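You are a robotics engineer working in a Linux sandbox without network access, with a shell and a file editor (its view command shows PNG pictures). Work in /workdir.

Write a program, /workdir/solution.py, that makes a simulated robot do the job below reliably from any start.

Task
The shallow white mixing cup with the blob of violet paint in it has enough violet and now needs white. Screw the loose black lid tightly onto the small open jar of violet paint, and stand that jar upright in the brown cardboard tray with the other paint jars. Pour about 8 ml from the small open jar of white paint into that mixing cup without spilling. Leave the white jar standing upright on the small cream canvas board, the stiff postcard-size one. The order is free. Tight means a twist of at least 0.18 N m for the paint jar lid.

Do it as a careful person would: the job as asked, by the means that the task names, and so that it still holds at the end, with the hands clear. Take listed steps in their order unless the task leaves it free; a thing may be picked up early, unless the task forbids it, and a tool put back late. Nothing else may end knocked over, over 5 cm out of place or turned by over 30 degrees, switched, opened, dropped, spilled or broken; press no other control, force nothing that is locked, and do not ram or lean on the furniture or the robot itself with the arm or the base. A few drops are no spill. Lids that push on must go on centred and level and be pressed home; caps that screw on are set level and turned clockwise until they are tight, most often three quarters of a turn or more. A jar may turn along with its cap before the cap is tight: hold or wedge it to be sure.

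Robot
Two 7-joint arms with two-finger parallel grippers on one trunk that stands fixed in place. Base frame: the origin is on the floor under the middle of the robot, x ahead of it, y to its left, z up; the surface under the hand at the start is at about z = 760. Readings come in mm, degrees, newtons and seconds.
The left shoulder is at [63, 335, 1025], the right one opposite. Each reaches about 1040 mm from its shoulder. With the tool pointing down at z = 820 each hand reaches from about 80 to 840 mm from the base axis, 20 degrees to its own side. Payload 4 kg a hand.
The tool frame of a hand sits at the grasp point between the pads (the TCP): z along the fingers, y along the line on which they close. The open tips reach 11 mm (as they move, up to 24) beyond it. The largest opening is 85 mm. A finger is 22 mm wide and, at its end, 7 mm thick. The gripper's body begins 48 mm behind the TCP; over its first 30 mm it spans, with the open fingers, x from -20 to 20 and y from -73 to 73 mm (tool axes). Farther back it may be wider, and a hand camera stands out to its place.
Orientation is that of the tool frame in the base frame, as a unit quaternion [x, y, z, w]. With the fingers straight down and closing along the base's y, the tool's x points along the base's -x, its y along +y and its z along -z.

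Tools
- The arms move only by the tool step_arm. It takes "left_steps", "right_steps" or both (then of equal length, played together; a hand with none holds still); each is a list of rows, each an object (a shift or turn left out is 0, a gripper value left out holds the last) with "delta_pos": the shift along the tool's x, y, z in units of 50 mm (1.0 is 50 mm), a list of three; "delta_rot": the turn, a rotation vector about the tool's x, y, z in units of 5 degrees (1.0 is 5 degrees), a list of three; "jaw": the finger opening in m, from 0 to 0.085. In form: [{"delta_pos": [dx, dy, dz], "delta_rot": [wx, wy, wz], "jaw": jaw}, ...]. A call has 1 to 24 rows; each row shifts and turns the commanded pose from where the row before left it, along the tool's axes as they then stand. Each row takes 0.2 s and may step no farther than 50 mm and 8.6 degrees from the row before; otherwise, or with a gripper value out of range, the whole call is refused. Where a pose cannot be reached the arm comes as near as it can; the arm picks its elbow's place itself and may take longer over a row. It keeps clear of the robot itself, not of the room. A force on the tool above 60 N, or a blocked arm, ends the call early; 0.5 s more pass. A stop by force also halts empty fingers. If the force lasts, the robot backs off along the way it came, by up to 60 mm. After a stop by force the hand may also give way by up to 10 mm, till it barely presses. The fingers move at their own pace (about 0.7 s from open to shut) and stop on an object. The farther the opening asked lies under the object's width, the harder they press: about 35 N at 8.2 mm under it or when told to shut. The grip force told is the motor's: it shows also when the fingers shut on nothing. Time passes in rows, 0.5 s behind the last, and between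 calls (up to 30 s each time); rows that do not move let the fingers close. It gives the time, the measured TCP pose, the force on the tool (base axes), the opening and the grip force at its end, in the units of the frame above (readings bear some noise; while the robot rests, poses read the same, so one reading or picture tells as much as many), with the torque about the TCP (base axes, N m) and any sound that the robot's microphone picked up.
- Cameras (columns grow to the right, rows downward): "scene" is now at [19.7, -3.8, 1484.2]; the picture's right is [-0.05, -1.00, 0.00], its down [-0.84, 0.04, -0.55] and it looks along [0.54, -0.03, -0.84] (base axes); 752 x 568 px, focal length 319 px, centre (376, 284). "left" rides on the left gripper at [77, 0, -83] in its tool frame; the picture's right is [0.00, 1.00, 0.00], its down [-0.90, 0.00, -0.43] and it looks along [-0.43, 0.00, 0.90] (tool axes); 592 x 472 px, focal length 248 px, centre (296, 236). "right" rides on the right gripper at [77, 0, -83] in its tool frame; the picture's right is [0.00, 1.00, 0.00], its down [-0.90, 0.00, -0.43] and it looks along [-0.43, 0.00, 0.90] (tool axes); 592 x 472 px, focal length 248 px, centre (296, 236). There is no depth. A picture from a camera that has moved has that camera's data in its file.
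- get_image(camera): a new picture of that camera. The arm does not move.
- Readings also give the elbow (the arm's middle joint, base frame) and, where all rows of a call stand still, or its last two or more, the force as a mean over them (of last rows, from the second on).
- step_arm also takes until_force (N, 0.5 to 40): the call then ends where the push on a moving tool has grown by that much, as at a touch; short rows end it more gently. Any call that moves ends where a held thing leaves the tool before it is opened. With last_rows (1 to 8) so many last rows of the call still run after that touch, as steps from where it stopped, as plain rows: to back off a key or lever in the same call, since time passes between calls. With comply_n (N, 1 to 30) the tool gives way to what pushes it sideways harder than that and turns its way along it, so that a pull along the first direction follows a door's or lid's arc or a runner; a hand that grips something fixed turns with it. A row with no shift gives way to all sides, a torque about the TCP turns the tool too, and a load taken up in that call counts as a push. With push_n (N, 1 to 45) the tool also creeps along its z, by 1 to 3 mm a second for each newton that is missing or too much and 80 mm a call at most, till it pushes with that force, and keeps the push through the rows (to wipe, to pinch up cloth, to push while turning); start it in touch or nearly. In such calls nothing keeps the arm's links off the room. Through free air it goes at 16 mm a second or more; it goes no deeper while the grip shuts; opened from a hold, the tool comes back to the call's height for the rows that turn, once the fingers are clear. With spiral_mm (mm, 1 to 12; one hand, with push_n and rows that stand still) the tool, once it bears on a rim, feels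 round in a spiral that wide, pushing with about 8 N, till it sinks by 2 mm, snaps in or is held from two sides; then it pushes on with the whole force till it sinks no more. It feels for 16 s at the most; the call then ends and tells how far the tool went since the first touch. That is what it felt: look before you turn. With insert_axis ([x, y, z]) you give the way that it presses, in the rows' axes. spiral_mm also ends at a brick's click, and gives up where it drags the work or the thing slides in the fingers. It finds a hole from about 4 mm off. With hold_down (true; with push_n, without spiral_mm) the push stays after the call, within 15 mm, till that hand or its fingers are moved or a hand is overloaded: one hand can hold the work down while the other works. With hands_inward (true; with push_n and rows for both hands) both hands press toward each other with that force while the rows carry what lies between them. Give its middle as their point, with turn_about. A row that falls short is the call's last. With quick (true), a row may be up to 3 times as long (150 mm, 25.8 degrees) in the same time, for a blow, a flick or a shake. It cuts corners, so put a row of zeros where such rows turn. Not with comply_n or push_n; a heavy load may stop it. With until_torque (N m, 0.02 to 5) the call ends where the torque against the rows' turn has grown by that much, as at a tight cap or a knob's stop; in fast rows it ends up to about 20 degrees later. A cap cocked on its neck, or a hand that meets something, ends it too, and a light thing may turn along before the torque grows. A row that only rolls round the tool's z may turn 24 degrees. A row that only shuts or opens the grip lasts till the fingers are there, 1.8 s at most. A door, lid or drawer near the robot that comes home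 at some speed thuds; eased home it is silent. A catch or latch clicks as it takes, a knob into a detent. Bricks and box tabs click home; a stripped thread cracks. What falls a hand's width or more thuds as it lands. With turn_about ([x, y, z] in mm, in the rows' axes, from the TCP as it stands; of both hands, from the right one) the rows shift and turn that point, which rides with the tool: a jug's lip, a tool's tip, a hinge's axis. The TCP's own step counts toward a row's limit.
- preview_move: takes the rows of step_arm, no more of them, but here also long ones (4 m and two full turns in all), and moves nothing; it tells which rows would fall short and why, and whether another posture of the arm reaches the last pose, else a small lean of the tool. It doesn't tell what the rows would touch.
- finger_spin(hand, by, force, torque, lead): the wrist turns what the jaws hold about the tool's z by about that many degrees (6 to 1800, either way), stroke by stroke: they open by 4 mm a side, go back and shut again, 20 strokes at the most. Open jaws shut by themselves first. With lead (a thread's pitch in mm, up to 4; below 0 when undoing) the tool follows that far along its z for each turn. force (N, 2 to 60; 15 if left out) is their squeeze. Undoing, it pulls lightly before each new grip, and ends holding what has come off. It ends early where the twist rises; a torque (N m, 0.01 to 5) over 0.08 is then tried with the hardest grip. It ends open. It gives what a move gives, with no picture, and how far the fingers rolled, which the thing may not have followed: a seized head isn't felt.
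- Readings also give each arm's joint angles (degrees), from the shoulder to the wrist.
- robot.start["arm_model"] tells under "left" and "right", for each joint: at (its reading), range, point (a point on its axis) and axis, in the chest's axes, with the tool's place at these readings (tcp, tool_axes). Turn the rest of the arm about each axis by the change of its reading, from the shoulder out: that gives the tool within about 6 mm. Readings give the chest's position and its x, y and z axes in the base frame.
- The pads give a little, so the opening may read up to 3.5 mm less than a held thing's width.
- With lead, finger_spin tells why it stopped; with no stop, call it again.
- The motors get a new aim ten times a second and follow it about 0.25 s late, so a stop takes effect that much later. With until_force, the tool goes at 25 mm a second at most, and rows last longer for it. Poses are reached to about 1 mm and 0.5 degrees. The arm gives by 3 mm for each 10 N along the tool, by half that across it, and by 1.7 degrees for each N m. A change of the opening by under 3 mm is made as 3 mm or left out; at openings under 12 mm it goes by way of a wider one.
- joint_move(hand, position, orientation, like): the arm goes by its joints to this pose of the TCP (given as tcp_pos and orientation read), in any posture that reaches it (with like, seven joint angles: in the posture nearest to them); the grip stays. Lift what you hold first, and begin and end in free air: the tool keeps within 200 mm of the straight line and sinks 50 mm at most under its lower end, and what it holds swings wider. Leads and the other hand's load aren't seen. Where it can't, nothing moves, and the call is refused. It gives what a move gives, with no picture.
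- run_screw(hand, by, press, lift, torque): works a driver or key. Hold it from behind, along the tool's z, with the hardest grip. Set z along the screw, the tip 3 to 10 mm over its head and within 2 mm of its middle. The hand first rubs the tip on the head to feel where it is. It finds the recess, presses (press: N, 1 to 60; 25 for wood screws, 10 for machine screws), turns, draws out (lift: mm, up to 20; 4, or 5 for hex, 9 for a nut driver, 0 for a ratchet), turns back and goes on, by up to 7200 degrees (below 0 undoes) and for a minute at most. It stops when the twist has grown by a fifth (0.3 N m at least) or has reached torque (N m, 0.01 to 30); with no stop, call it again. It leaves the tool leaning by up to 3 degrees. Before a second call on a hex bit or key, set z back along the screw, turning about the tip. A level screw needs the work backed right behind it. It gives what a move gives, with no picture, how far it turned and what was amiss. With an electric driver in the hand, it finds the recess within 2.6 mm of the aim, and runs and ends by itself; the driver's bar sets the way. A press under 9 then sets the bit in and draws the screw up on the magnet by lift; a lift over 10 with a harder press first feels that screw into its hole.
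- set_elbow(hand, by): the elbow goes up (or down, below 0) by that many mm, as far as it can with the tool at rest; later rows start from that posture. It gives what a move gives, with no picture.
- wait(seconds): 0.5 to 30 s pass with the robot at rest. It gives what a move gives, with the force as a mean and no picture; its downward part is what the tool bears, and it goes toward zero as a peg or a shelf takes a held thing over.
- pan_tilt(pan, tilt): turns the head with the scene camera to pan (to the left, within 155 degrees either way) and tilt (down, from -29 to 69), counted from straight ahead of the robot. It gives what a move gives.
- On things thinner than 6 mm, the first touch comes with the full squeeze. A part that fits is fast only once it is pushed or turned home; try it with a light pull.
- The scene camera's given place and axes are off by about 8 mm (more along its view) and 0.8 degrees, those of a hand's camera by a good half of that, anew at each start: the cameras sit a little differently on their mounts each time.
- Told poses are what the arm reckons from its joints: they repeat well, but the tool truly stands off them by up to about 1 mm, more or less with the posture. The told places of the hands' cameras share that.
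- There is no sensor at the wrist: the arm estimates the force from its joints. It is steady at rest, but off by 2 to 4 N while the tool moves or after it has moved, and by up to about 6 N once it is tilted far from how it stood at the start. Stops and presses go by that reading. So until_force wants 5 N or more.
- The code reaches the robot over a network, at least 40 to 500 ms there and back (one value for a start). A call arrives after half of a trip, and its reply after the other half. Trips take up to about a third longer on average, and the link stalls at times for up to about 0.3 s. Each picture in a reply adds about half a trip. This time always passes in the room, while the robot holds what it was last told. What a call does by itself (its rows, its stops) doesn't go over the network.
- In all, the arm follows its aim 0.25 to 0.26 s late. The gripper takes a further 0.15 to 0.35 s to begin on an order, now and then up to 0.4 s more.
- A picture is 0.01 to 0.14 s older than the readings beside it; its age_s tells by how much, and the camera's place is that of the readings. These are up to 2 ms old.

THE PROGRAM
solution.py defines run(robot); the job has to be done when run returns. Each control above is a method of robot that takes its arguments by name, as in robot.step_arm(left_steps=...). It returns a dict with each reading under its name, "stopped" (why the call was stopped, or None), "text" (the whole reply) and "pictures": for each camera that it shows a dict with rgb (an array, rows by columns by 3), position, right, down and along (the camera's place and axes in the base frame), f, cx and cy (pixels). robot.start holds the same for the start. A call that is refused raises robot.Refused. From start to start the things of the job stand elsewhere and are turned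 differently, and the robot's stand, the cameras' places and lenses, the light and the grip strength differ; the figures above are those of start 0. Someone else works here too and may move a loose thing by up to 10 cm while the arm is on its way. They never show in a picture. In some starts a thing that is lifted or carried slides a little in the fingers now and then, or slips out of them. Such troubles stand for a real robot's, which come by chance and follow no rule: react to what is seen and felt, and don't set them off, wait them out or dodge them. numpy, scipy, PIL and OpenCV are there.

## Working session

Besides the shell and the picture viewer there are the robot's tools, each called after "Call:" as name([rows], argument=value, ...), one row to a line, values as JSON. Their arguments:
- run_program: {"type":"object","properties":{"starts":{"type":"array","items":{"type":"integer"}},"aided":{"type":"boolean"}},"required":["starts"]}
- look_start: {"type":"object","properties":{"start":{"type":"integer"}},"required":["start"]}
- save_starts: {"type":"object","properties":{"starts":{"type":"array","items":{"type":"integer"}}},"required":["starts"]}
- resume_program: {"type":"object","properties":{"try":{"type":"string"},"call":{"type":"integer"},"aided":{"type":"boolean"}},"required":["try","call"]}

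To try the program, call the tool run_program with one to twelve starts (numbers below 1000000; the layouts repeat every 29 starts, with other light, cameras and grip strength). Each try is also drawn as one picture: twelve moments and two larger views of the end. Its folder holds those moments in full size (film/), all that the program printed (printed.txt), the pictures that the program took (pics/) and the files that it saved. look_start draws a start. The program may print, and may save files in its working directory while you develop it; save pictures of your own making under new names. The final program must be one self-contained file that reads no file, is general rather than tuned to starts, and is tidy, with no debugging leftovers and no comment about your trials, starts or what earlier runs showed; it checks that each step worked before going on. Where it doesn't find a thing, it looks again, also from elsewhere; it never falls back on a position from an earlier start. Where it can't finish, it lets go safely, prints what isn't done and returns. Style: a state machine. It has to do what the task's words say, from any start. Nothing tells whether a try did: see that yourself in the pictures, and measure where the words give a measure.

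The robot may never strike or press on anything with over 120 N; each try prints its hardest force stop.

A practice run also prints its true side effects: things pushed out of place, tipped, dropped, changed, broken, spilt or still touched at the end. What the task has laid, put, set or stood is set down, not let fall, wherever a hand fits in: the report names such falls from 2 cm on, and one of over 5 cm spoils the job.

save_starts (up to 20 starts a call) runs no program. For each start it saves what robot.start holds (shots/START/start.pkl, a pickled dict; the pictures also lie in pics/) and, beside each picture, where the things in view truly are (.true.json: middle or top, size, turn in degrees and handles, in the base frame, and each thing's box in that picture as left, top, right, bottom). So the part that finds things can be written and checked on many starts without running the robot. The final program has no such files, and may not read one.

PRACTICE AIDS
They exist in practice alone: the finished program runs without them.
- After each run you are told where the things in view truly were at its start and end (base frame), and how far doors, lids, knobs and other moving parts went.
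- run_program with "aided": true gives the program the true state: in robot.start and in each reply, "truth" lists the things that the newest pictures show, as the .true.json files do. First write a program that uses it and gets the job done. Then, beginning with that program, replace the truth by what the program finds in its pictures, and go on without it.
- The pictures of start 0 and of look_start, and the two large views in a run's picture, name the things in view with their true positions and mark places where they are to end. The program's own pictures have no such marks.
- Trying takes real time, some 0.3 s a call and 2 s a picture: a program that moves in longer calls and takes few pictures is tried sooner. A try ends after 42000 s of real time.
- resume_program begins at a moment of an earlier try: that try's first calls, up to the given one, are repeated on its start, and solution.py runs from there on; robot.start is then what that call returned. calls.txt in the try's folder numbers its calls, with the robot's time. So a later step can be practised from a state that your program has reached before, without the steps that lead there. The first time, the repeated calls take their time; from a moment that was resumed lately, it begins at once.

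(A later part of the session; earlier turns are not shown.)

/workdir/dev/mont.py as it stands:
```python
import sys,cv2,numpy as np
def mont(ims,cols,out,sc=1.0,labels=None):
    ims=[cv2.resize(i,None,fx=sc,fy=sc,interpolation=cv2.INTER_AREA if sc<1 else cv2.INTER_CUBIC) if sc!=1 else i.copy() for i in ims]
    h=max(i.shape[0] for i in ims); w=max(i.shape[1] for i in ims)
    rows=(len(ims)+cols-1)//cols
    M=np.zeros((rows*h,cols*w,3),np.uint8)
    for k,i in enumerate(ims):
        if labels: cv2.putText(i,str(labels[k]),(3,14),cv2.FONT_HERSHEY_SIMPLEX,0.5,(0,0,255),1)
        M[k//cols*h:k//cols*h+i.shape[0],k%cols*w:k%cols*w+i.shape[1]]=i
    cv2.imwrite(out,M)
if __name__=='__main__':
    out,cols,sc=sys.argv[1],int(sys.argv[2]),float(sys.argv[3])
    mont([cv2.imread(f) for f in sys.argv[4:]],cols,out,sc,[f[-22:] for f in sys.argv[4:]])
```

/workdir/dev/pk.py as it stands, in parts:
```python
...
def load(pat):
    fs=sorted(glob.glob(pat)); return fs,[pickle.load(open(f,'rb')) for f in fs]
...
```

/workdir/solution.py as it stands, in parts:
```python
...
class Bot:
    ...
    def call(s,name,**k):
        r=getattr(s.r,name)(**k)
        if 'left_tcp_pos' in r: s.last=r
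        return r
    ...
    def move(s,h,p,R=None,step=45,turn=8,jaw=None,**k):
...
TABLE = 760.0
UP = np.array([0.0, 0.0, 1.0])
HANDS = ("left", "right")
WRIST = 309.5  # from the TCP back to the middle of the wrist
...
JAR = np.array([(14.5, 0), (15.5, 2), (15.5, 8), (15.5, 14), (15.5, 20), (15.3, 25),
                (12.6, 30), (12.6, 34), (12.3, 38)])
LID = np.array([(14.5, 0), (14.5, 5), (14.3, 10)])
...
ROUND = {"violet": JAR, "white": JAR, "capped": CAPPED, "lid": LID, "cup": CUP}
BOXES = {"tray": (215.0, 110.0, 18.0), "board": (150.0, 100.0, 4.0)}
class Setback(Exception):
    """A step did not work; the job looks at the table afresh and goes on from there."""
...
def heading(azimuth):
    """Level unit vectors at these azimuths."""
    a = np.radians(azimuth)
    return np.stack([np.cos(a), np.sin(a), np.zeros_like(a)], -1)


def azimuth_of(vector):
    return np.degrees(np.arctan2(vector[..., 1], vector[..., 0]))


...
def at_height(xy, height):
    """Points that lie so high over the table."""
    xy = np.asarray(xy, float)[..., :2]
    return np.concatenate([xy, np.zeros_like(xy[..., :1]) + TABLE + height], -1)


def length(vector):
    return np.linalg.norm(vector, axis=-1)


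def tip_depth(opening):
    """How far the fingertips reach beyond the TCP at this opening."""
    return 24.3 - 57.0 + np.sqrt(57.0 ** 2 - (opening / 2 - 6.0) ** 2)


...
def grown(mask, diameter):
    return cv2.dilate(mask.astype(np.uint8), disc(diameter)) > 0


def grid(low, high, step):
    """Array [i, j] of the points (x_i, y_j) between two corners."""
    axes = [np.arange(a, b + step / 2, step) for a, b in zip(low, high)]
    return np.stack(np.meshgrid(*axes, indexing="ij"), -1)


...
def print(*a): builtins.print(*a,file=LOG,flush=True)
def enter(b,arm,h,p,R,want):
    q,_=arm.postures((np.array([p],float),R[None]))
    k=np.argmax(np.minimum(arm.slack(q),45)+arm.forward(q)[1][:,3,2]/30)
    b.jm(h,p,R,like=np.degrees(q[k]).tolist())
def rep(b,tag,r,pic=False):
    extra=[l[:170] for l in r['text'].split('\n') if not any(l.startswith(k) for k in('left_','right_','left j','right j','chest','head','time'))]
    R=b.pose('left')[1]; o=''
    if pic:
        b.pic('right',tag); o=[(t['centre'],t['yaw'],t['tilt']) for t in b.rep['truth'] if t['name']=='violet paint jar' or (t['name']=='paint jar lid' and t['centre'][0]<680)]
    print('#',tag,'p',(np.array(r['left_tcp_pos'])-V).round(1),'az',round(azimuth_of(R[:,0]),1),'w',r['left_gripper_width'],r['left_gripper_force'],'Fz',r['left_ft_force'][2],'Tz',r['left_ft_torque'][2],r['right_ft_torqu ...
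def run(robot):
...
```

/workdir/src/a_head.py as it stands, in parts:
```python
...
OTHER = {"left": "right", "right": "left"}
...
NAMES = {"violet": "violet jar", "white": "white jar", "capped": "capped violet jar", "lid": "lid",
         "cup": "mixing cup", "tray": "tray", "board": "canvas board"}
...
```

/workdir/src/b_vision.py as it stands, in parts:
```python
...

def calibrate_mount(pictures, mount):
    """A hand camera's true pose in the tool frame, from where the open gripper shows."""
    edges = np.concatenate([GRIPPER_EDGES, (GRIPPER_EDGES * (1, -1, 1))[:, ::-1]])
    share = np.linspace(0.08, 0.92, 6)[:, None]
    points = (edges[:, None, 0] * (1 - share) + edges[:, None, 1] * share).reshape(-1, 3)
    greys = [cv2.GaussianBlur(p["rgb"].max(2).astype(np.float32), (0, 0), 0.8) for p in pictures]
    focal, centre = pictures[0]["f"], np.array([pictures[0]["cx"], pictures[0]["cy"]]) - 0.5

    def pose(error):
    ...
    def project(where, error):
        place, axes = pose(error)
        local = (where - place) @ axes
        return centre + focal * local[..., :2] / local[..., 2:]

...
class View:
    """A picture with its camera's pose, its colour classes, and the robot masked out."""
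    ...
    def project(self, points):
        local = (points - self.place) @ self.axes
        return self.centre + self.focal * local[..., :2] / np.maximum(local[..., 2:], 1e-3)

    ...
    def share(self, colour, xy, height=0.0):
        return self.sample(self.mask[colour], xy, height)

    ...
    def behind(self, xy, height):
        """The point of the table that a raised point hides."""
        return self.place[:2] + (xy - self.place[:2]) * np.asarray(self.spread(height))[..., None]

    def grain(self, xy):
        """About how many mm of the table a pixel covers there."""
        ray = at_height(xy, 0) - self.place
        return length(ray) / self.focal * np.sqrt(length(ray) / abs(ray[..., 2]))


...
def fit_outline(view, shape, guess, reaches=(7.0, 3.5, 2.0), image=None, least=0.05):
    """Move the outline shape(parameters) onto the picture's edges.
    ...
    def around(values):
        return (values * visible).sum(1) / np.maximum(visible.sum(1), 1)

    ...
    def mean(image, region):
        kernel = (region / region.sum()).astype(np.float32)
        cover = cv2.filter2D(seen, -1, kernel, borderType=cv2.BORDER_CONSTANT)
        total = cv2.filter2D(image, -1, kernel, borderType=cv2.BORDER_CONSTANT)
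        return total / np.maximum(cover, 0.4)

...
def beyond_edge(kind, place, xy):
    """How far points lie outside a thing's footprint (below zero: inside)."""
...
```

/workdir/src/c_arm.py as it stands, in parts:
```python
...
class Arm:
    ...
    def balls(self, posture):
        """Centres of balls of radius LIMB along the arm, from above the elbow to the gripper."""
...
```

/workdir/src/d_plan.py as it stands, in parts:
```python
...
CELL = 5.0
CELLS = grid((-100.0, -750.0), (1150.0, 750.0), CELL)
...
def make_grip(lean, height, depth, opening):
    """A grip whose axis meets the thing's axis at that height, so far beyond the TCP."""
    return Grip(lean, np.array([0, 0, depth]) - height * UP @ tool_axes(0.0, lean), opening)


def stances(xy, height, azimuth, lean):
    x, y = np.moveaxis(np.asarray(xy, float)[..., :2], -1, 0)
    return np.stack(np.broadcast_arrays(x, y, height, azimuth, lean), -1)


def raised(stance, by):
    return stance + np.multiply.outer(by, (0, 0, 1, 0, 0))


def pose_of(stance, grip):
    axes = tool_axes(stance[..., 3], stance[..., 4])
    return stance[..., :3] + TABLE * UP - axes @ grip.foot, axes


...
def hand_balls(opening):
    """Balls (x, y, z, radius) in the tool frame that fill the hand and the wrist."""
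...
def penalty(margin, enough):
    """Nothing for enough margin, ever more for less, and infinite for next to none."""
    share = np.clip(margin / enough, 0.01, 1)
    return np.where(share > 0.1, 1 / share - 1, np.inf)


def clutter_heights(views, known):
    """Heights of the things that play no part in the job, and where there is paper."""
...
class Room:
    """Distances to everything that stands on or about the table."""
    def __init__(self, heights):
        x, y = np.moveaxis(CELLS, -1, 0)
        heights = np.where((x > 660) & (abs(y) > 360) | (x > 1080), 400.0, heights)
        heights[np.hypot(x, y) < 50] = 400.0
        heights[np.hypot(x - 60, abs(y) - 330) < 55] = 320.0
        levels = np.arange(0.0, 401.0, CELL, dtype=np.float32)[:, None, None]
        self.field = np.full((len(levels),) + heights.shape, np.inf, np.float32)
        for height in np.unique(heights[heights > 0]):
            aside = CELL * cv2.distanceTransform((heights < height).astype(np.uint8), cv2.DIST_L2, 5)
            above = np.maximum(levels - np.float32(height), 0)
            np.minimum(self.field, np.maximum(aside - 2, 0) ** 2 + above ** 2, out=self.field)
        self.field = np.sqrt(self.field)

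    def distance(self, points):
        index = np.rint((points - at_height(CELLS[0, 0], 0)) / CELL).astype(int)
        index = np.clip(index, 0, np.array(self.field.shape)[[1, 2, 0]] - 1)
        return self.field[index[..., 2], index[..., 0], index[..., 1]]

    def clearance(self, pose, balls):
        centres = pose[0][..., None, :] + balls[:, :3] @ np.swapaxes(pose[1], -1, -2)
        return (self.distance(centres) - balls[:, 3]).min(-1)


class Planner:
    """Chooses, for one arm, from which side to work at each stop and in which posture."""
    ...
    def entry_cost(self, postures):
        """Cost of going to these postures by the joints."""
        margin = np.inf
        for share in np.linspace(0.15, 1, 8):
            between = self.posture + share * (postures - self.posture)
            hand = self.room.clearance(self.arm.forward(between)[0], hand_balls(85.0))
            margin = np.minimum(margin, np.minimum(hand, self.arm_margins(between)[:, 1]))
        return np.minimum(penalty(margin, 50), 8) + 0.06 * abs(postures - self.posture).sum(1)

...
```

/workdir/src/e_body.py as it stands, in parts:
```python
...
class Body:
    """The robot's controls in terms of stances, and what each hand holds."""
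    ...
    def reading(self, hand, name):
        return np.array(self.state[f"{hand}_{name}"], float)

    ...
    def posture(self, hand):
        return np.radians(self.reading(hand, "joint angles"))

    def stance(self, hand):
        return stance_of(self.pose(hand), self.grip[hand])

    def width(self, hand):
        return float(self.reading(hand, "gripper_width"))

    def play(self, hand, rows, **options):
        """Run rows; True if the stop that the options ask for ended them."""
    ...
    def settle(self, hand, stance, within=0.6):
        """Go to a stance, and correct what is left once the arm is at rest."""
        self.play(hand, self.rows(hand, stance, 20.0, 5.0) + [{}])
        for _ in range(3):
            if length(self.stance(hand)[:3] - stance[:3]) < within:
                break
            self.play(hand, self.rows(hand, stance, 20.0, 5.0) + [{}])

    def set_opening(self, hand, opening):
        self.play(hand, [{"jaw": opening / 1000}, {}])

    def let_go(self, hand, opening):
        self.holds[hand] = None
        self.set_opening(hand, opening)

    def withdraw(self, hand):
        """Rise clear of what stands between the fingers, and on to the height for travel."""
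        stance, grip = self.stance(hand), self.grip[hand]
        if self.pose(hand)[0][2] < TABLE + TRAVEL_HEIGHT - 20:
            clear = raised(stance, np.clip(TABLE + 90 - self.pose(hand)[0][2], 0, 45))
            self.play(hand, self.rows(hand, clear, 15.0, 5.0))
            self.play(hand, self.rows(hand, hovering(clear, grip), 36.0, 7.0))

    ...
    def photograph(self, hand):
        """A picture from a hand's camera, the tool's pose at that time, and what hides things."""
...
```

```bash
cd /workdir; df -h . | tail -1
cat > src/f_job.py <<'EOF'
# ------------------------------------------------------------------------------- the job

HOLD_GRIP = make_grip(66.0, 14.0, 19.0, 50.0)
SHIFT_GRIPS = [make_grip(45.0, 19.0, 13.5, 50.0), make_grip(60.0, 18.0, 13.5, 50.0)]
LID_GRIP = make_grip(0.0, 0.0, tip_depth(29.0) + 4.0, 45.0)
STOW_GRIPS = [make_grip(45.0, 26.0, 15.0, 44.0), make_grip(52.0, 30.0, 15.0, 44.0),
              make_grip(58.0, 39.0, 16.5, 44.0)]
POUR_GRIPS = [make_grip(62.0, 18.0, 13.5, 50.0), make_grip(52.0, 18.0, 13.5, 50.0)]
FLOORS = {"tray": 2.0, "board": 4.0}

SURVEY = np.array([(377, 200, 287, 180, 0), (540, 230, 270, 90, 0), (730, 150, 250, 0, 22)], float)
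SURVEY_SHIFTS = np.array([(0, 0, 0, 0, 0), (40, -40, -30, -20, 0), (-20, 70, 20, 15, 0)], float)
PARKING = np.array([380.0, 500.0])
MIRROR = {"left": np.ones(5), "right": np.array([1, -1, 1, -1, 1.0])}

CAPPING_REACH = 675.0  # how far from its shoulder the left hand works fingers-down
OVER_MOUTH = 96.0  # height of the lid from which the jar's mouth shows beside it
STROKE = 64.0  # the turn of one stroke on the lid; more would meet the hand that holds the jar
STROKE_TIPS = 35.0  # height of the fingertips in these strokes
TIGHT = 0.28  # N m, with a margin for the readings' noise

WANTED_ML = 8.0
LIP = np.array([12.0, 0.0, 38.0])  # ahead of the jar's foot and above it

MOST_SETBACKS = 7


def pouring(cup, azimuth, tilt, grip):
    """Stances that keep the tilted jar's lip over the middle of the cup."""
    ahead, angle = heading(azimuth), np.radians(tilt)
    forward = 5.0 - LIP[0] * np.cos(angle) - LIP[2] * np.sin(angle)
    height = 48.0 + LIP[0] * np.sin(angle) + LIP[2] * np.maximum(-np.cos(angle), 0) - 5 * np.maximum(np.cos(angle), 0)
    return stances(cup[:2] + ahead[..., :2] * np.asarray(forward)[..., None], height, azimuth, grip.lean - tilt)


class Job:
    """The state machine: each state is a method that gives the next state."""

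    def __init__(self, robot):
        self.body = Body(robot)
        self.known = {}
        self.clutter = np.zeros(CELLS.shape[:2])
        self.paper = np.zeros(CELLS.shape[:2], bool)
        self.tray_lids = np.zeros((0, 2))
        self.done = set()
        self.part = "violet"
        self.setbacks = Counter()
        self.surveys = 0
        self.plan = None
        self.holder_azimuth = 0.0
        self.lid_turn = 0.0
        self.must_shift = False

    def run(self):
        state = self.survey
        while state:
            try:
                state = state()
            except Setback as setback:
                print(f"Setback: {setback}.")
                self.setbacks[self.part] += 1
                state = self.recover if sum(self.setbacks.values()) < 3 * MOST_SETBACKS else None
        self.report()

    def report(self):
        steps = {"tight": "screwing the lid tight", "stowed": "standing the violet jar in the tray",
                 "poured": "pouring the white paint", "placed": "standing the white jar on the board"}
        missing = [text for step, text in steps.items() if step not in self.done]
        print("Not done: " + ", ".join(missing) + "." if missing else "The job is done.")

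    # What the program knows of the table.

    def heights(self, without=()):
        heights = self.clutter.copy()

        def stamp(region, height):
            heights[region] = np.maximum(heights[region], height)

        for kind, place in self.known.items():
            if kind in without:
                continue
            beyond = beyond_edge(kind, place, CELLS)
            if kind == "tray":
                stamp(abs(beyond + 2) < 4, BOXES[kind][2])
                for lid in place[:2] + self.tray_lids @ heading([place[2], place[2] + 90])[:, :2]:
                    stamp(length(CELLS - lid) < 14, 42.0)
            else:
                stamp(beyond < 1, BOXES[kind][2] if kind in BOXES else ROUND[kind][-1, 1])
        return heights

    def planner(self, hand, without=()):
        body, other = self.body, OTHER[hand]
        heights = self.heights(without)
        place, axes = body.pose(other)
        if body.holds[other]:
            for ball in hand_balls(body.width(other)):
                centre = place + axes @ ball[:3]
                under = length(CELLS - centre[:2]) < ball[3]
                heights[under] = np.maximum(heights[under], 20 * np.ceil((centre[2] + ball[3] - TABLE) / 20))
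        limbs = np.vstack([body.arms[other].balls(body.posture(other)), place - 50 * axes[:, 2]])
        return Planner(body.arms[hand], body.posture(hand), Room(heights), limbs)

    def choose(self, hand, kind, grips, stops_for):
        """The best plan to take a thing up and go on through the stops for that grip."""
        planner = self.planner(hand, without=[kind])
        plans = []
        for grip in grips:
            plan = planner.plan([around(self.known[kind], 0.0, grip.lean)] + stops_for(grip), grip, kind)
            plans += [plan] if plan else []
            if plan and plan.cost < 3:
                break
        if not plans:
            raise Setback(f"there is no clear way to handle the {NAMES[kind]}")
        return min(plans, key=lambda plan: plan.cost)

    def onward(self, hand, stops):
        """The best plan for a hand to go on with what it holds."""
        body, kind = self.body, self.body.holds[hand]
        plan = self.planner(hand, [kind]).plan(stops, body.grip[hand], kind, body.stance(hand))
        if not plan:
            raise Setback(f"there is no clear way on with the {NAMES[kind]}")
        return plan

    def sight(self, hand, kind, within):
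        """Look at a thing once more; how far its outline has moved since the last look."""
        before = self.known[kind]
        place = find([self.body.view(hand)], kind, self.known, before, within)
        if place is None:
            raise Setback(f"the {NAMES[kind]} is not where it was")
        self.known[kind] = place
        if kind in ROUND:
            return length(place - before)
        place[2] -= 180 * np.round((place[2] - before[2]) / 180)
        return length(place[:2] - before[:2]) + 1.5 * abs(place[2] - before[2])

    # Moves that several states share.

    def park(self, hand):
        body = self.body
        body.withdraw(hand)
        spot = PARKING * MIRROR[hand][:2]
        if length(body.pose(hand)[0][:2] - spot) > 20:
            plan = self.planner(hand).plan([around(spot, 270.0, 0.0)], BARE)
            if not plan:
                raise Setback(f"the {hand} arm cannot make way")
            body.enter(hand, plan)

    def take(self, hand, kind, plan):
        """Grip a thing as planned; False if it has been moved and needs a new plan."""
        body, aim = self.body, plan.ways[0][0].copy()
        over = ROUND[kind][-1, 1] + 8
        body.enter(hand, plan)
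        body.set_opening(hand, plan.grip.opening)
        for within in (135.0, 40.0):
            if self.sight(hand, kind, within) > 12:
                body.withdraw(hand)
                return False
            aim[:2] = self.known[kind]
            body.settle(hand, raised(aim, over), 1.0)
        if body.move(hand, aim, pace=5.0, until_force=9.0):
            raise Setback(f"the fingers met something beside the {NAMES[kind]}")
        body.settle(hand, aim)
        body.set_opening(hand, 0.0)
        if not 27 < body.width(hand) < 34:
            raise Setback(f"the fingers did not get hold of the {NAMES[kind]}")
        body.holds[hand] = kind
        return True

    def carry(self, hand, stance, height):
        """Take what the hand holds up to that height, and across to above the stance."""
        here = self.body.stance(hand)
        self.body.move(hand, raised(here, height - here[2]), pace=12.0)
        self.body.move(hand, raised(stance, height - stance[2]), pace=24.0, turn=6.0)

    def put(self, hand, stance):
        """Lower what the hand holds until it stands, and let go of it."""
        body, kind = self.body, self.body.holds[hand]
        body.settle(hand, raised(stance, body.stance(hand)[2] - stance[2]), 1.5)
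        touched = (body.stance(hand)[2] > stance[2] + 14
                   and body.move(hand, raised(stance, 12), pace=4.0, until_force=8.0)
                   or body.move(hand, raised(stance, -8), pace=1.5, until_force=6.0))
        if not touched or body.stance(hand)[2] > stance[2] + 13:
            raise Setback(f"the {NAMES[kind]} did not come to stand where it should")
        self.known[kind] = body.stance(hand)[:2]
        body.let_go(hand, body.grip[hand].opening)
        body.withdraw(hand)

    def deliver(self, hand, target, stop_for):
        """Carry what the hand holds to a target, follow that if it is moved; the way there."""
        way, height = self.plan.ways[-1], self.plan.heights[-1]
        for _ in range(4):
            before = self.known[target]
            self.carry(hand, way[0], max(height, 55.0))
            if self.sight(hand, target, 135.0) < 12:
                return way + np.r_[self.known[target][:2] - before[:2], 0, 0, 0]
            self.plan = self.onward(hand, [stop_for(self.body.grip[hand])])
            way, height = self.plan.ways[-1], self.plan.heights[-1]
        raise Setback(f"the {NAMES[target]} does not stay in its place")

    # States: looking, deciding, and starting afresh.

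    def survey(self):
        body, photos = self.body, {}
        for hand in HANDS:
            body.withdraw(hand)
            body.set_opening(hand, BARE.opening)
        for hand in HANDS:
            poses = (SURVEY + SURVEY_SHIFTS[self.surveys % len(SURVEY_SHIFTS)]) * MIRROR[hand]
            self.park(OTHER[hand])
            plan = self.planner(hand).plan([Stop(poses[None], np.zeros(1))], BARE)
            if not plan:
                raise Setback(f"the {hand} arm cannot look over the table")
            body.enter(hand, plan)
            photos[hand] = []
            for pose in poses:
                body.move(hand, pose, pace=45.0, turn=8.0)
                photos[hand].append(body.photograph(hand))
            if not self.surveys:
                pictures = [photo[0] for photo in photos[hand]] + [body.robot.start["pictures"][hand]]
                body.mount[hand] = calibrate_mount(pictures, body.told_mount[hand])
        self.surveys += 1
        views = [body.view(hand, photo) for hand in HANDS for photo in photos[hand]]
        self.take_stock(views)
        return self.decide

    def take_stock(self, views):
        known = {}
        for kind in ("tray", "cup", "board", "violet", "white", "capped", "lid"):
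            if kind in ("violet", "lid") and ("tight" in self.done or "capped" in known):
                continue
            if kind == "capped" and ("violet" in known or "stowed" in self.done):
                continue
            place = find(views, kind, known)
            if place is not None:
                known[kind] = place
        self.known = known
        self.clutter, self.paper = clutter_heights(views, known)
        if "tray" in known:
            self.tray_lids = lids_in_tray(views, known["tray"])

    def decide(self):
        """Go on with the first part of the job that is not done and not given up."""
        if "stowed" not in self.done and self.setbacks["violet"] < MOST_SETBACKS:
            self.part = "violet"
            if "tight" in self.done:
                state, needs = self.take_capped, ["capped", "tray"]
            else:
                state, needs = self.hold_jar, ["capped"] if "capped" in self.known else ["violet", "lid"]
        elif "placed" not in self.done and self.setbacks["white"] < MOST_SETBACKS:
            self.part = "white"
            state, needs = self.take_white, ["white", "board"] + ["cup"] * ("poured" not in self.done)
        else:
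            return self.finish
        for kind in needs:
            if kind not in self.known:
                raise Setback(f"the {NAMES[kind]} is not to be seen")
        return state

    def recover(self):
        """Put down what is held, clear the hands, and look again."""
        body = self.body
        for hand in HANDS:
            kind = body.holds[hand]
            if kind and body.stance(hand)[2] > 5:
                plan = self.onward(hand, [self.spare_stop(body.stance(hand), body.grip[hand])])
                self.carry(hand, plan.ways[0][0], plan.heights[0])
                self.put(hand, plan.ways[0][0])
            body.let_go(hand, max(body.width(hand), 44.0))
            body.withdraw(hand)
        return self.survey

    def spare_stop(self, near, grip):
        """A stop on bare table, as close as may be to a stance."""
        spots = grid((330, -250), (650, 250), 40.0).reshape(-1, 2)
        room = Room(self.heights(self.body.holds.values())).distance(at_height(spots, 0))
        costs = penalty(room - 16, 45) + length(spots - near[:2]) / 150
        best = np.argsort(costs)[:3]
        return around(spots[best], 0.0, grip.lean, costs[best])

    def finish(self):
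        for hand in HANDS:
            self.body.withdraw(hand)

    # States: the violet jar.

    def hold_costs(self, spots, room):
        """What speaks against holding the jar at each of these spots while it is capped."""
        pose = pose_of(stances(spots[:, None], 0.0, AZIMUTHS[11:21], HOLD_GRIP.lean), HOLD_GRIP)
        shoulders = {hand: self.body.arms[hand].points[1] for hand in HANDS}
        reach = length(pose[0] - WRIST * pose[1][..., 2] - shoulders["right"])
        costs = (penalty(room.clearance(pose, hand_balls(HOLD_GRIP.opening)), 18)
                 + penalty(np.minimum(reach - 290, 720 - reach), 40)).min(1)
        return np.where(length(spots - shoulders["left"][:2]) < CAPPING_REACH, costs, np.inf)

    def hold_jar(self):
        kind = "capped" if "capped" in self.known else "violet"
        self.park("left")
        planner = self.planner("right", without=[kind])
        stop = around(self.known[kind], 0.0, HOLD_GRIP.lean)
        sideways = np.where(abs(AZIMUTHS - 55) < 75, 0.0, np.inf)
        plan = planner.plan([stop._replace(costs=sideways)], HOLD_GRIP)
        if self.must_shift or not plan or self.hold_costs(self.known[kind][None], planner.room)[0] > 1:
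            return self.shift_jar
        if not self.take("right", kind, plan):
            return self.hold_jar
        self.holder_azimuth = plan.ways[0][0, 3]
        return self.take_lid if kind == "violet" else self.reach_for_lid

    def shift_jar(self):
        """Stand the jar where both hands have room to work on it."""
        kind = "capped" if "capped" in self.known else "violet"
        room = Room(self.heights(without=[kind]))
        spots = grid((380, -160), (640, 200), 20.0).reshape(-1, 2)
        on_paper = ndimage.map_coordinates(grown(self.paper, 9), ((spots - CELLS[0, 0]) / CELL).T, order=0)
        from_left = length(spots - self.body.arms["left"].points[1, :2])
        away = length(spots - self.known[kind])
        costs = (self.hold_costs(spots, room) + penalty(room.distance(at_height(spots, 0)) - 16, 45)
                 + penalty(CAPPING_REACH - from_left, 30) + penalty(away, 40) + away / 200 + on_paper)
        best = np.argsort(costs)[:3]
        plan = self.choose("right", kind, SHIFT_GRIPS,
                           lambda grip: [around(spots[best], 0.0, grip.lean, costs[best])])
        if self.take("right", kind, plan):
            self.carry("right", plan.ways[1][0], plan.heights[1])
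            self.put("right", plan.ways[1][0])
            self.must_shift = False
        return self.hold_jar

    def stroke_stop(self, height):
        azimuths = self.holder_azimuth + np.array([0.5, -0.5]) * STROKE
        return Stop(stances(self.body.stance("right"), height, azimuths, 0.0)[None], np.zeros(1))

    def take_lid(self):
        self.must_shift = True
        plan = self.choose("left", "lid", [LID_GRIP], lambda grip: [self.stroke_stop(OVER_MOUTH)])
        self.must_shift = False
        if not self.take("left", "lid", plan):
            return self.take_lid
        grip = self.body.grip["left"]
        self.body.grip["left"] = grip._replace(foot=grip.foot + self.body.stance("left")[2] * UP)
        self.carry("left", plan.ways[1][0], plan.heights[1])
        return self.seat_lid

    def seat_lid(self):
        """Lower the lid over the jar's neck; feel about for it if the lid lands on the rim."""
        body, rim = self.body, JAR[-1, 1]
        aim = self.stroke_stop(OVER_MOUTH).ways[0, 0]
        body.settle("left", aim)
        photo = body.photograph("left")
        view, (place, axes) = body.view("left", (photo[0], photo[1], [])), photo[1]
        grip = body.grip["left"]
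        foot = place + axes @ grip.foot
        foot[:2] = lid_in_hand(view, foot, axes)
        body.grip["left"] = grip._replace(foot=(foot - place) @ axes)
        aim[:3] = *mouth_of_jar(view, aim[:2]), rim + 3
        spots = grid((-3, -3), (3, 3), 0.25).reshape(-1, 2)
        chance = np.exp(-length(spots) ** 2 / 4)
        for _ in range(16):
            nearby = length(spots[:, None] - spots) < 0.7
            trial = aim + np.r_[spots[(nearby @ chance).argmax()], 0, 0, 0]
            body.settle("left", trial, 0.35)
            body.move("left", raised(trial, -12), pace=1.5, until_force=5.0)
            here = body.stance("left")
            if here[2] < rim - 2:
                self.lid_turn = 0.0
                return self.screw_lid
            chance[length(spots + aim[:2] - here[:2]) < 0.7] *= 0.1
            body.move("left", raised(here, 3))
        raise Setback("the lid does not go over the jar's neck")

    def reach_for_lid(self):
        """Bring the left hand to a lid that is on the jar but not known to be tight."""
        body = self.body
        plan = self.planner("left").plan([self.stroke_stop(OVER_MOUTH)], LID_GRIP)
        if not plan:
            self.must_shift = True
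            raise Setback("the left hand cannot get at the lid")
        body.enter("left", plan)
        body.set_opening("left", LID_GRIP.opening)
        aim = self.stroke_stop(STROKE_TIPS - 4).ways[0, 0]
        body.settle("left", raised(aim, 20))
        if body.move("left", aim, pace=3.0, until_force=8.0):
            raise Setback("the fingers met something beside the lid")
        body.set_opening("left", 0.0)
        return self.screw_lid

    def twist(self):
        """The torque about the vertical between the two hands."""
        return (self.body.reading("left", "ft_torque")[2] - self.body.reading("right", "ft_torque")[2]) / 2

    def screw_lid(self):
        """Turn the lid stroke by stroke until two strokes running end against a firm twist."""
        body = self.body
        body.holds["left"] = None
        del self.known["lid"]
        grip = body.grip["left"]
        centre = body.stance("left")
        body.grip["left"] = grip._replace(foot=np.r_[grip.foot[:2], tip_depth(29.0)])
        start = stances(centre, STROKE_TIPS, self.holder_azimuth + STROKE / 2, 0.0)
        firm = 0
        for stroke in range(18):
            if not 27 < body.width("left") < 32:
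                raise Setback("the fingers have lost the lid")
            press = {"push_n": 5.0} if stroke == 0 else {}
            rows = body.rows("left", body.stance("left") - (0, 0, 0, STROKE, 0), 20.0, 4.1)
            body.play("left", rows, until_torque=0.6, **press)
            self.lid_turn += start[3] - body.stance("left")[3]
            body.call("wait", seconds=0.5)
            loaded = self.twist()
            body.set_opening("left", 38.0)
            firm = firm + 1 if loaded - self.twist() > TIGHT else 0
            if firm == 2:
                break
            body.settle("left", start)
            body.set_opening("left", 0.0)
        else:
            raise Setback("the lid does not get tight")
        self.done.add("tight")
        self.known.pop("violet", None)
        self.known["capped"] = body.stance("right")[:2]
        body.withdraw("left")
        body.let_go("right", HOLD_GRIP.opening)
        body.withdraw("right")
        return self.decide

    def tray_stop(self, grip):
        tray = self.known["tray"]
        spots = grid(tray[:2] - 110, tray[:2] + 110, 5.0).reshape(-1, 2)
        spots = spots[beyond_edge("tray", tray, spots) < -18]
        room = Room(self.heights(without=["capped"])).distance(at_height(spots, 5))
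        costs = penalty(room - 15.5, 25)
        chosen = []
        for k in np.argsort(costs, kind="stable"):
            if len(chosen) < 3 and all(length(spots[k] - spots[c]) > 14 for c in chosen):
                chosen.append(k)
        return around(spots[chosen], FLOORS["tray"], grip.lean, costs[chosen])

    def take_capped(self):
        self.park("right")
        self.plan = self.choose("left", "capped", STOW_GRIPS, lambda grip: [self.tray_stop(grip)])
        return self.stow_capped if self.take("left", "capped", self.plan) else self.take_capped

    def stow_capped(self):
        self.put("left", self.deliver("left", "tray", self.tray_stop)[0])
        self.sight("left", "capped", 15.0)
        self.done.add("stowed")
        return self.decide

    # States: the white jar.

    def cup_stop(self, grip):
        tilts = np.array([0.0, 0.0, 30.0, 60.0, 90.0, 112.0, 90.0, 60.0, 30.0, 0.0])
        ways = pouring(self.known["cup"], AZIMUTHS[:, None], tilts, grip)
        ways[:, 0, :3] += 12 * UP - 65 * heading(AZIMUTHS)
        return Stop(ways, np.zeros(len(ways)))

    def board_stop(self, grip):
        return around(self.known["board"][:2], FLOORS["board"] + 4, grip.lean)

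    def take_white(self):
        self.park("right")
        stops = [self.board_stop] if "poured" in self.done else [self.cup_stop, self.board_stop]
        self.plan = self.choose("left", "white", POUR_GRIPS, lambda grip: [stop(grip) for stop in stops])
        if not self.take("left", "white", self.plan):
            return self.take_white
        return self.place_white if "poured" in self.done else self.pour

    def pour(self):
        body, grip = self.body, self.body.grip["left"]
        self.plan = self.plan._replace(ways=self.plan.ways[:2], heights=self.plan.heights[:2])
        azimuth = self.deliver("left", "cup", self.cup_stop)[0, 3]

        def tilt_to(*tilts, turn):
            body.move("left", pouring(self.known["cup"], azimuth, np.array(tilts, float), grip), 15.0, turn)

        tilt_to(0, 20, 40, 60, turn=6.0)
        body.photograph("left")
        for tilt in TILTS:
            tilt_to(tilt, turn=3.0)
            body.call("wait", seconds=0.5)
            body.photograph("left")
        tilt_to(TILTS[-1] - 12, turn=3.0)
        body.call("wait", seconds=1.0)
        body.photograph("left")
        tilt_to(60, turn=3.0)
        body.call("wait", seconds=1.0)
        body.photograph("left")
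        tilt_to(40, 20, 0, turn=6.0)
        self.done.add("poured")
        body.move("left", self.cup_stop(grip).ways[list(AZIMUTHS).index(azimuth), 0], pace=15.0)
        body.photograph("left")
        self.plan = self.onward("left", [self.board_stop(grip)])
        return self.place_white

    def place_white(self):
        way = self.deliver("left", "board", self.board_stop)
        self.put("left", raised(way[0], -4))
        self.body.photograph("left")
        self.done.add("placed")
        return self.decide


TILTS = [70, 75, 80, 85, 90, 94, 97]


def run(robot):
    Job(robot).run()
EOF
cat >> src/b_vision.py <<'EOF'
def lids_in_tray(views, tray):
    """Points, in the tray's own axes, where the middle of a dark lid may be."""
    local = grid((-96, -44), (96, 44), 4.0).reshape(-1, 2)
    spots = tray[:2] + local @ heading([tray[2], tray[2] + 90])[:, :2]
    patch = spots[:, None] + heading(np.arange(0, 360, 45))[:, :2] * 10
    dark = seen = 0
    for view in views:
        weight = 1 / view.grain(spots) ** 2
        dark = dark + weight * view.share("dark", patch, 41.0).mean(1)
        seen = seen + weight * view.share("seen", patch, 41.0).mean(1)
    return local[dark > 0.8 * seen]


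def arc(view, xy, radius, height, azimuths):
    """Part of a level circle as thrown on the table: points and outward normals."""
    normals = heading(azimuths)[:, :2]
    return view.behind(xy + radius * normals, height), normals


def lid_in_hand(view, foot, axes):
    """Where the held lid's middle is, from the arc of its lower edge that faces the camera."""
    azimuths = azimuth_of(axes[:, 0]) + np.linspace(-62, 62, 25)
    return fit_outline(view, lambda p: arc(view, p, LID[0, 0], foot[2] - TABLE, azimuths),
                       foot[:2], (6.0, 2.0, 1.0))[0]


def mouth_of_jar(view, guess):
    """Where the middle of the violet jar's mouth is, from the paint inside its rim."""
    green_lack = (view.rgb[..., 2] - view.rgb[..., 1]) / (view.rgb[..., 2] + 0.05 * view.level)
    return fit_outline(view, lambda p: arc(view, p, 10.5, JAR[-1, 1], np.arange(0.0, 360.0, 10.0)),
                       guess, (2.5, 1.0), green_lack[..., None] * (1, 0, 0.0))[0]


EOF
cat > dev/harness.py <<'EOF'


# ======================= development harness (not part of the final program)
import pickle as _pk, time as _time, traceback as _tb, sys as _sys
_LOG = open('log.txt', 'w')
_N = dict(tray='paint tray', cup='mixing cup', board='postcard-size canvas board', violet='violet paint jar', capped='violet paint jar', lid='paint jar lid', white='white paint jar')
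class _D: n = 0; truth = []; state = ''; job = None; t0 = _time.time(); all = {}
def _log(*a):
    print(*[np.round(x, 1).tolist() if isinstance(x, np.ndarray) else round(float(x), 2) if isinstance(x, (float, np.floating)) else x for x in a], file=_LOG, flush=True)
def _true(kind, near=None):
    c = [np.array(t.get('centre', t.get('top'))) for t in _D.all.values() if t['name'] == _N[kind]]
    if kind == 'lid': c = [x for x in c if x[2] < 790] or c
    if not c: return None
    return min(c, key=lambda x: length(x[:2] - near[:2])) if near is not None else c[0]
_call = Body.call
def _wcall(self, control, **k):
    r = _call(self, control, **k)
    tr = r.get('truth')
    if control == 'get_image' and tr:
        _D.truth = tr
        for t in tr:
            if t['name'] != 'paint jar lid' or t['centre'][0] < 690 or t['centre'][2] < 785: _D.all[t['name']] = t
    if control != 'get_image':
        h = k.get('hand') or ('right' if 'right_steps' in k else 'left')
        ex = [l[:150] for l in r['text'].split('\n') if not l.startswith(('left_', 'right_', 'left j', 'right j', 'chest', 'head', 'time'))]
        o = {a: b for a, b in k.items() if a not in ('hand', 'left_steps', 'right_steps', 'position', 'orientation', 'like')}
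        _log('   .', r['time'], control[:5], h[0], len(k.get(h + '_steps', [])), o or '', self.stance(h), 'w', self.width(h), r[h + '_gripper_force'], 'F', r[h + '_ft_force'], 'Tz', r['left_ft_torque'][2], r['right_ft_torque'][2], 'q', np.round(r[h + '_joint angles']).astype(int).tolist(), *ex)
    return r
Body.call = _wcall
_photo = Body.photograph
def _wphoto(self, hand):
    p = _photo(self, hand); _D.n += 1
    pic = dict(p[0]); pic['png'] = cv2.imencode('.png', np.ascontiguousarray(pic.pop('rgb')))[1]
    _pk.dump(dict(pic=pic, pose=p[1], hidden=p[2], hand=hand, mount=self.mount[hand], told=self.told_mount[hand], truth=_D.truth, all=dict(_D.all), known=dict(_D.job.known), stance=self.stance(hand), grip=tuple(self.grip[hand]), holds=dict(self.holds), state=_D.state, time=self.state['time']), open(f'v{_D.n:03d}_{_D.state}.pkl', 'wb'))
    _log('  pic', _D.n, hand, *[(t['name'][:6], t['centre'], t['yaw'], t['tilt']) for t in _D.truth if t['name'] == _N.get(self.holds[hand])][:0 if self.holds[hand] == 'lid' else 1])
    return p
Body.photograph = _wphoto
_find = find
def find(views, kind, known, near=None, within=0.0):
    t = _time.time(); f = _find(views, kind, known, near, within); T = _true(kind, f)
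    _log('  find', kind, within, f, 'ERR' if T is not None else '', (f[:2] - T[:2] if f is not None else T) if T is not None else '', f'{_time.time() - t:.1f}s')
    return f
_plan = Planner.plan
def _wplan(self, stops, grip, load=None, start=None):
    t = _time.time(); p = _plan(self, stops, grip, load, start)
    _log('  plan', grip.lean, load, *(['NONE'] if p is None else ['cost', p.cost, *[w[0] for w in p.ways], np.array(p.heights), '' if p.posture is None else np.degrees(p.posture).round()]), f'{_time.time() - t:.1f}s')
    return p
Planner.plan = _wplan
def _wrapfn(name):
    f = globals()[name]
    def w(*a, **k):
        r = f(*a, **k); _log('  ' + name, *(r if isinstance(r, tuple) else [r])); return r
    globals()[name] = w
for _n in ('lid_in_hand', 'mouth_of_jar') + tuple(globals().get('_EXTRA', ())): _wrapfn(_n)
def _wrapstate(name):
    f = getattr(Job, name)
    def w(self):
        _D.state = name; _log('STATE', name, self.body.state['time'], f'real {_time.time() - _D.t0:.0f}')
        try: r = f(self)
        except Setback as e: _log('SETBACK', e); raise
        if name == 'survey': _pk.dump(dict(mount=self.body.mount, known=self.known, clutter=self.clutter, paper=self.paper, lids=self.tray_lids, start={k: v for k, v in self.body.robot.start.items() if k != 'pictures'}), open(f'survey{self.surveys}.pkl', 'wb'))
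        if name in globals().get('_STOP_AFTER', ()): return None
        return r
    setattr(Job, name, w)
for _n in ('survey', 'recover', 'finish', 'hold_jar', 'shift_jar', 'take_lid', 'seat_lid', 'reach_for_lid', 'screw_lid', 'take_capped', 'stow_capped', 'take_white', 'pour', 'place_white', 'turn_lid_over', 'inspect'):
    if hasattr(Job, _n): _wrapstate(_n)
def run(robot):
    _D.job = Job(robot)
    _D.job.done |= set(globals().get('_DONE', ()))
    try: _D.job.run()
    except Exception: _log(_tb.format_exc()); print(_tb.format_exc()[-600:])
    _log('END', _D.job.done, dict(_D.job.setbacks), f'real {_time.time() - _D.t0:.0f}')
EOF
cat > dev/build.sh <<'EOF'
#!/bin/bash
# build.sh [python lines for the harness] ; build.sh final
cd /workdir
cat src/[a-z]_*.py > dev/prog.py
if [ "$1" = final ]; then cp dev/prog.py solution.py; else (cat dev/prog.py; echo; echo "$1"; cat dev/harness.py) > solution.py; fi
python3 -m py_compile solution.py && wc -l dev/prog.py
EOF
chmod +x dev/build.sh; dev/build.sh "_STOP_AFTER=('survey',)"
```

```text
/dev/vda        252G  1.9G   80G   3% /
1425 dev/prog.py
```

Call:
run_program(starts=[9], aided=true)

```text
start 9: the program ran to its end; ended at 74 s after 18 calls; force stops 0; side effects: none; picture: runs/008_start9/film.png
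truly, at the start (base frame, mm): violet paint jar middle [709.0, -163.0, 779.0], turned -28.0 degrees; paint tray top [929.0, 55.0, 761.0], turned -21.0 degrees; white paint jar middle [367.0, 274.0, 779.0], turned -30.0 degrees; mixing cup middle [300.0, 84.0, 775.0], turned 103.0 degrees; postcard-size canvas board middle [422.0, -231.0, 762.0], turned 133.0 degrees; wide flat paintbrush middle [410.0, -476.0, 764.0], turned -90.0 degrees; bottle cap middle [570.0, 200.0, 766.0], turned -90.0 degrees; paint jar lid middle [650.0, 190.0, 765.0], turned -90.0 degrees; sponge middle [580.0, -560.0, 776.0]; blank drawing sheet middle [595.0, 385.0, 760.0], its own corners [[514.0, 485.0, 760.0], [529.0, 275.0, 760.0], [676.0, 285.0, 760.0], [661.0, 495.0, 760.0]], 100% lying open; grass painting middle [611.0, 0.0, 760.0], its own corners [[537.0, 103.0, 760.0], [540.0, -108.0, 760.0], [688.0, -104.0, 760.0], [687.0, 105.0, 760.0]], 100% lying open; fine liner brush middle [621.0, -440.0, 770.0], turned 0.0 degrees
truly, at the end (base frame, mm): violet paint jar middle [709.0, -163.0, 779.0], turned -28.0 degrees; paint tray top [929.0, 55.0, 761.0], turned -21.0 degrees; white paint jar middle [367.0, 274.0, 779.0], turned -30.0 degrees; mixing cup middle [300.0, 84.0, 775.0], turned 103.0 degrees; postcard-size canvas board middle [422.0, -231.0, 762.0], turned 133.0 degrees; water bottle cap middle [900.0, -170.0, 867.0], turned -90.0 degrees; water jar middle [770.0, -255.0, 804.0], turned -90.0 degrees; small water bottle middle [900.0, -170.0, 816.0], turned -90.0 degrees; thick round paintbrush middle [912.0, -341.0, 843.0], turned 87.0 degrees; spare mixing cup middle [610.0, -305.0, 775.0], turned -50.0 degrees; grass painting middle [611.0, 0.0, 760.0],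 its own corners [[537.0, 103.0, 760.0], [540.0, -108.0, 760.0], [688.0, -104.0, 760.0], [687.0, 105.0, 760.0]], 100% lying open; paint jar lid middle [849.0, 56.0, 796.0], turned -13.0 degrees; paint jar lid middle [896.0, 39.0, 796.0], turned -35.0 degrees; green paint jar middle [849.0, 56.0, 781.0], turned -13.0 degrees; red paint jar middle [896.0, 39.0, 781.0], turned -35.0 degrees; paint jar lid middle [943.0, 21.0, 796.0], turned -1.0 degrees
truly, parts that move: spare paint drawer slides from 0 (shut) to 320 (open) mm: 0 at the start, 0 to 0 on the way, 0 at the end; pen drawer slides from 0 (shut) to 320 (open) mm: 0 at the start, 0 to 0 on the way, 0 at the end
Not done: screwing the lid tight, standing the violet jar in the tray, pouring the white paint, standing the white jar on the board.
```

```bash
cd /workdir; cut -c1-220 runs/008_start9/log.txt
```

```text
STATE survey 0.0 real 0
   . 1.1 step_ l 2  [418.2, 190.9, 327.5, 179.9, -0.1] w 85.3 0.0 F [0.0, 0.0, -0.1] Tz 0.02 0.0 q [-6, 13, -34, 87, 7, 83, 152]
   . 2.4 step_ r 2  [327.6, -552.8, 322.9, 180.0, 0.0] w 85.3 0.0 F [0.0, 0.1, 0.0] Tz 0.01 0.01 q [-30, 5, 11, 94, -1, 81, -139]
  plan 0.0 None cost 1.22 [380.0, -500.0, 270.0, -135.0, 0.0] [270.0] [-82.0, 24.0, -75.0, 98.0, 24.0, 76.0, -133.0] 0.0s
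   . 7.1 joint r 0  [379.9, -499.7, 269.6, 225.0, 0.2] w 85.3 0.0 F [0.8, -0.9, -0.1] Tz -0.06 -0.1 q [-79, 21, -69, 98, 21, 75, -129]
  plan 0.0 None cost 3.81 [377.0, 200.0, 287.0, 180.0, 0.0] [287.0] [-36.0, 18.0, -75.0, 99.0, -162.0, -77.0, -43.0] 0.0s
   . 28.7 joint l 0  [376.6, 199.8, 286.7, 179.9, -0.3] w 85.3 0.0 F [2.6, -2.1, -0.6] Tz -0.11 0.13 q [-35, 17, -73, 99, -163, -76, -42]
   . 29.7 step_ l 1  [376.7, 199.8, 286.8, 179.9, 0.2] w 85.3 0.1 F [2.2, -1.8, -0.6] Tz -0.08 0.12 q [-36, 17, -73, 99, -163, -76, -41]
  pic 1 left
   . 33.5 step_ l 12  [540.8, 230.5, 270.1, 90.0, 0.1] w 85.3 0.1 F [1.3, -0.8, 0.8] Tz 0.05 -0.02 q [-24, 48, -82, 74, -132, -95, 41]
  pic 2 left
   . 37.7 step_ l 12  [730.1, 151.4, 249.8, 0.2, 21.9] w 85.3 0.1 F [0.8, -0.2, 0.7] Tz 0.15 -0.02 q [-8, 61, -84, 57, -101, -87, 130]
  pic 3 left
  plan 0.0 None cost 3.7 [380.0, 500.0, 270.0, 120.0, 0.0] [270.0] [30.0, 17.0, 75.0, 101.0, 163.0, -75.0, 109.0] 0.0s
   . 53.8 joint l 0  [379.8, 500.1, 270.1, 120.0, -0.3] w 85.3 0.0 F [1.8, -3.0, 1.1] Tz -0.02 -0.1 q [29, 17, 74, 102, 163, -74, 109]
  plan 0.0 None cost 11.04 [377.0, -200.0, 287.0, -180.0, 0.0] [287.0] [-36.0, 18.0, -75.0, 99.0, -162.0, -77.0, -43.0] 0.0s
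   . 64.3 joint r 0  [377.2, -200.3, 286.9, 179.9, -0.0] w 85.3 0.0 F [0.9, 0.0, -0.4] Tz 0.15 -0.05 q [-36, 18, -74, 99, -162, -77, -42]
   . 65.4 step_ r 1  [377.1, -199.4, 287.1, 179.9, -0.1] w 85.3 0.0 F [0.6, -0.2, -0.2] Tz 0.14 -0.14 q [-35, 18, -74, 99, -162, -77, -43]
  pic 4 right
   . 69.2 step_ r 12  [539.8, -229.3, 269.2, -89.5, -0.5] w 85.3 0.0 F [-1.3, 0.3, -1.1] Tz 0.01 -0.16 q [-25, 48, -83, 75, -132, -94, 42]
  pic 5 right
   . 73.1 step_ r 12  [730.5, -150.7, 249.3, -0.3, 21.8] w 85.3 0.1 F [0.7, -0.7, -0.3] Tz -0.03 -0.02 q [-7, 61, -84, 56, -101, -87, 130]
  pic 6 right
  find tray 0.0 [926.2, 57.5, 158.9] ERR [-2.8, 2.5] 1.3s
  find cup 0.0 [300.7, 84.9] ERR [0.7, 0.9] 0.6s
  find board 0.0 [1076.6, 121.6, 164.7] ERR [654.6, 352.6] 4.2s
  find violet 0.0 [706.7, -163.1] ERR [-2.3, -0.1] 0.2s
  find white 0.0 [368.1, 273.8] ERR [1.1, -0.2] 1.7s
  find lid 0.0 [646.5, 193.1] ERR [-3.5, 3.1] 0.5s
END set() {} real 64
```

```bash
cd /workdir; python3 - <<'EOF'
s=open('src/d_plan.py').read()
s=s.replace('''        heights = np.where((x > 660) & (abs(y) > 360) | (x > 1080), 400.0, heights)
        heights[np.hypot(x, y) < 50] = 400.0
''','''        heights = np.where((x > 660) & (abs(y) > 360) | (x > 1080), 450.0, heights)
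        heights[np.hypot(x, y) < 50] = 800.0
''')
s=s.replace('''        levels = np.arange(0.0, 401.0, CELL, dtype=np.float32)[:, None, None]
''','''        levels = np.arange(81, dtype=np.float32)[:, None, None] ** 2 / 8
''')
s=s.replace('''        index = np.rint((points - at_height(CELLS[0, 0], 0)) / CELL).astype(int)
        index = np.clip(index, 0, np.array(self.field.shape)[[1, 2, 0]] - 1)
        return self.field[index[..., 2], index[..., 0], index[..., 1]]
''','''        level = np.sqrt(8 * np.maximum(points[..., 2:] - TABLE, 0))
        index = np.concatenate([level, (points[..., :2] - CELLS[0, 0]) / CELL], -1)
        index = np.clip(np.rint(index).astype(int), 0, np.array(self.field.shape) - 1)
        return self.field[index[..., 0], index[..., 1], index[..., 2]]
''')
s=s.replace("+ 0.06 * abs(postures - self.posture).sum(1)","+ 0.1 * abs(postures - self.posture).sum(1)")
open('src/d_plan.py','w').write(s)
EOF
cat > dev/off.py <<'EOF'
"""offline helpers: exec the program, load logged views"""
import pickle,glob,sys,os,time
sys.path.insert(0,'/workdir/dev')
from mont import mont
os.system('cat /workdir/src/[a-z]_*.py > /workdir/dev/prog.py')
exec(open('/workdir/dev/prog.py').read())
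N=dict(tray='paint tray',cup='mixing cup',board='postcard-size canvas board',violet='violet paint jar',capped='violet paint jar',lid='paint jar lid',white='white paint jar')
def loadv(f,mount=None,hide=True):
    d=pickle.load(open(f,'rb')); d['pic']['rgb']=cv2.imdecode(d['pic']['png'],1)
    if mount is None:
        sv=sorted(glob.glob(os.path.dirname(f)+'/survey*.pkl'))
        mount=pickle.load(open(sv[0],'rb'))['mount'][d['hand']] if sv else d['mount']
    P,R=d['pose']; d['view']=View(d['pic'],(P+R@mount[0],R@mount[1]),d['hidden'] if hide else ()); d['bgr']=np.ascontiguousarray(d['pic']['rgb'][:,:,::-1]); d['file']=f
    return d
def survey_views(run): return [loadv(f) for f in sorted(glob.glob(run+'/v*_survey.pkl'))[:6]]
def true_of(d,kind):
    c=[t for t in d['all'].values() if t['name']==N[kind]]
    if not c: return None
    t=c[0]; p=np.array(t.get('centre',t.get('top')))
    return np.r_[p[:2],t['yaw']] if kind in BOXES else p[:2]
def draw(d,pts,height=0,col=(0,0,255),sc=1,img=None,off=(0,0)):
    img=d['bgr'] if img is None else img
    for u in d['view'].project(at_height(pts,height)).reshape(-1,2):
        cv2.circle(img,tuple(np.clip((u-off+.5)*sc-.5,-99,9999).round().astype(int).tolist()),1 if sc>1 else 0,col,-1)
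def mapimg(h,paper,known={}):
    im=cv2.applyColorMap(np.clip(h*2,0,255).astype(np.uint8),cv2.COLORMAP_JET); im[h==0]=30; im[paper&(h==0)]=140
    for k,p in known.items(): im[abs(beyond_edge(k,p,CELLS))<3]=255
    return np.ascontiguousarray(im[::-1,::-1][:200,30:270])
EOF
cat > dev/q.py <<'EOF'
exec(open('dev/off.py').read())
r='runs/008_start9'; ds=survey_views(r); s=pickle.load(open(r+'/survey1.pkl','rb'))
for h in HANDS: print(h,(s['mount'][h][0]-[77,0,-83]).round(1))
m=cv2.resize(mapimg(s['clutter'],s['paper'],s['known']),(566,472),interpolation=cv2.INTER_NEAREST)
mont([d['bgr'] for d in ds]+[m],3,'dev/a.png',0.85)
EOF
python3 dev/q.py
```

```text
left [ 3.3 -0.8 -3.5]
right [-3.2 -0.6 -0.2]
```

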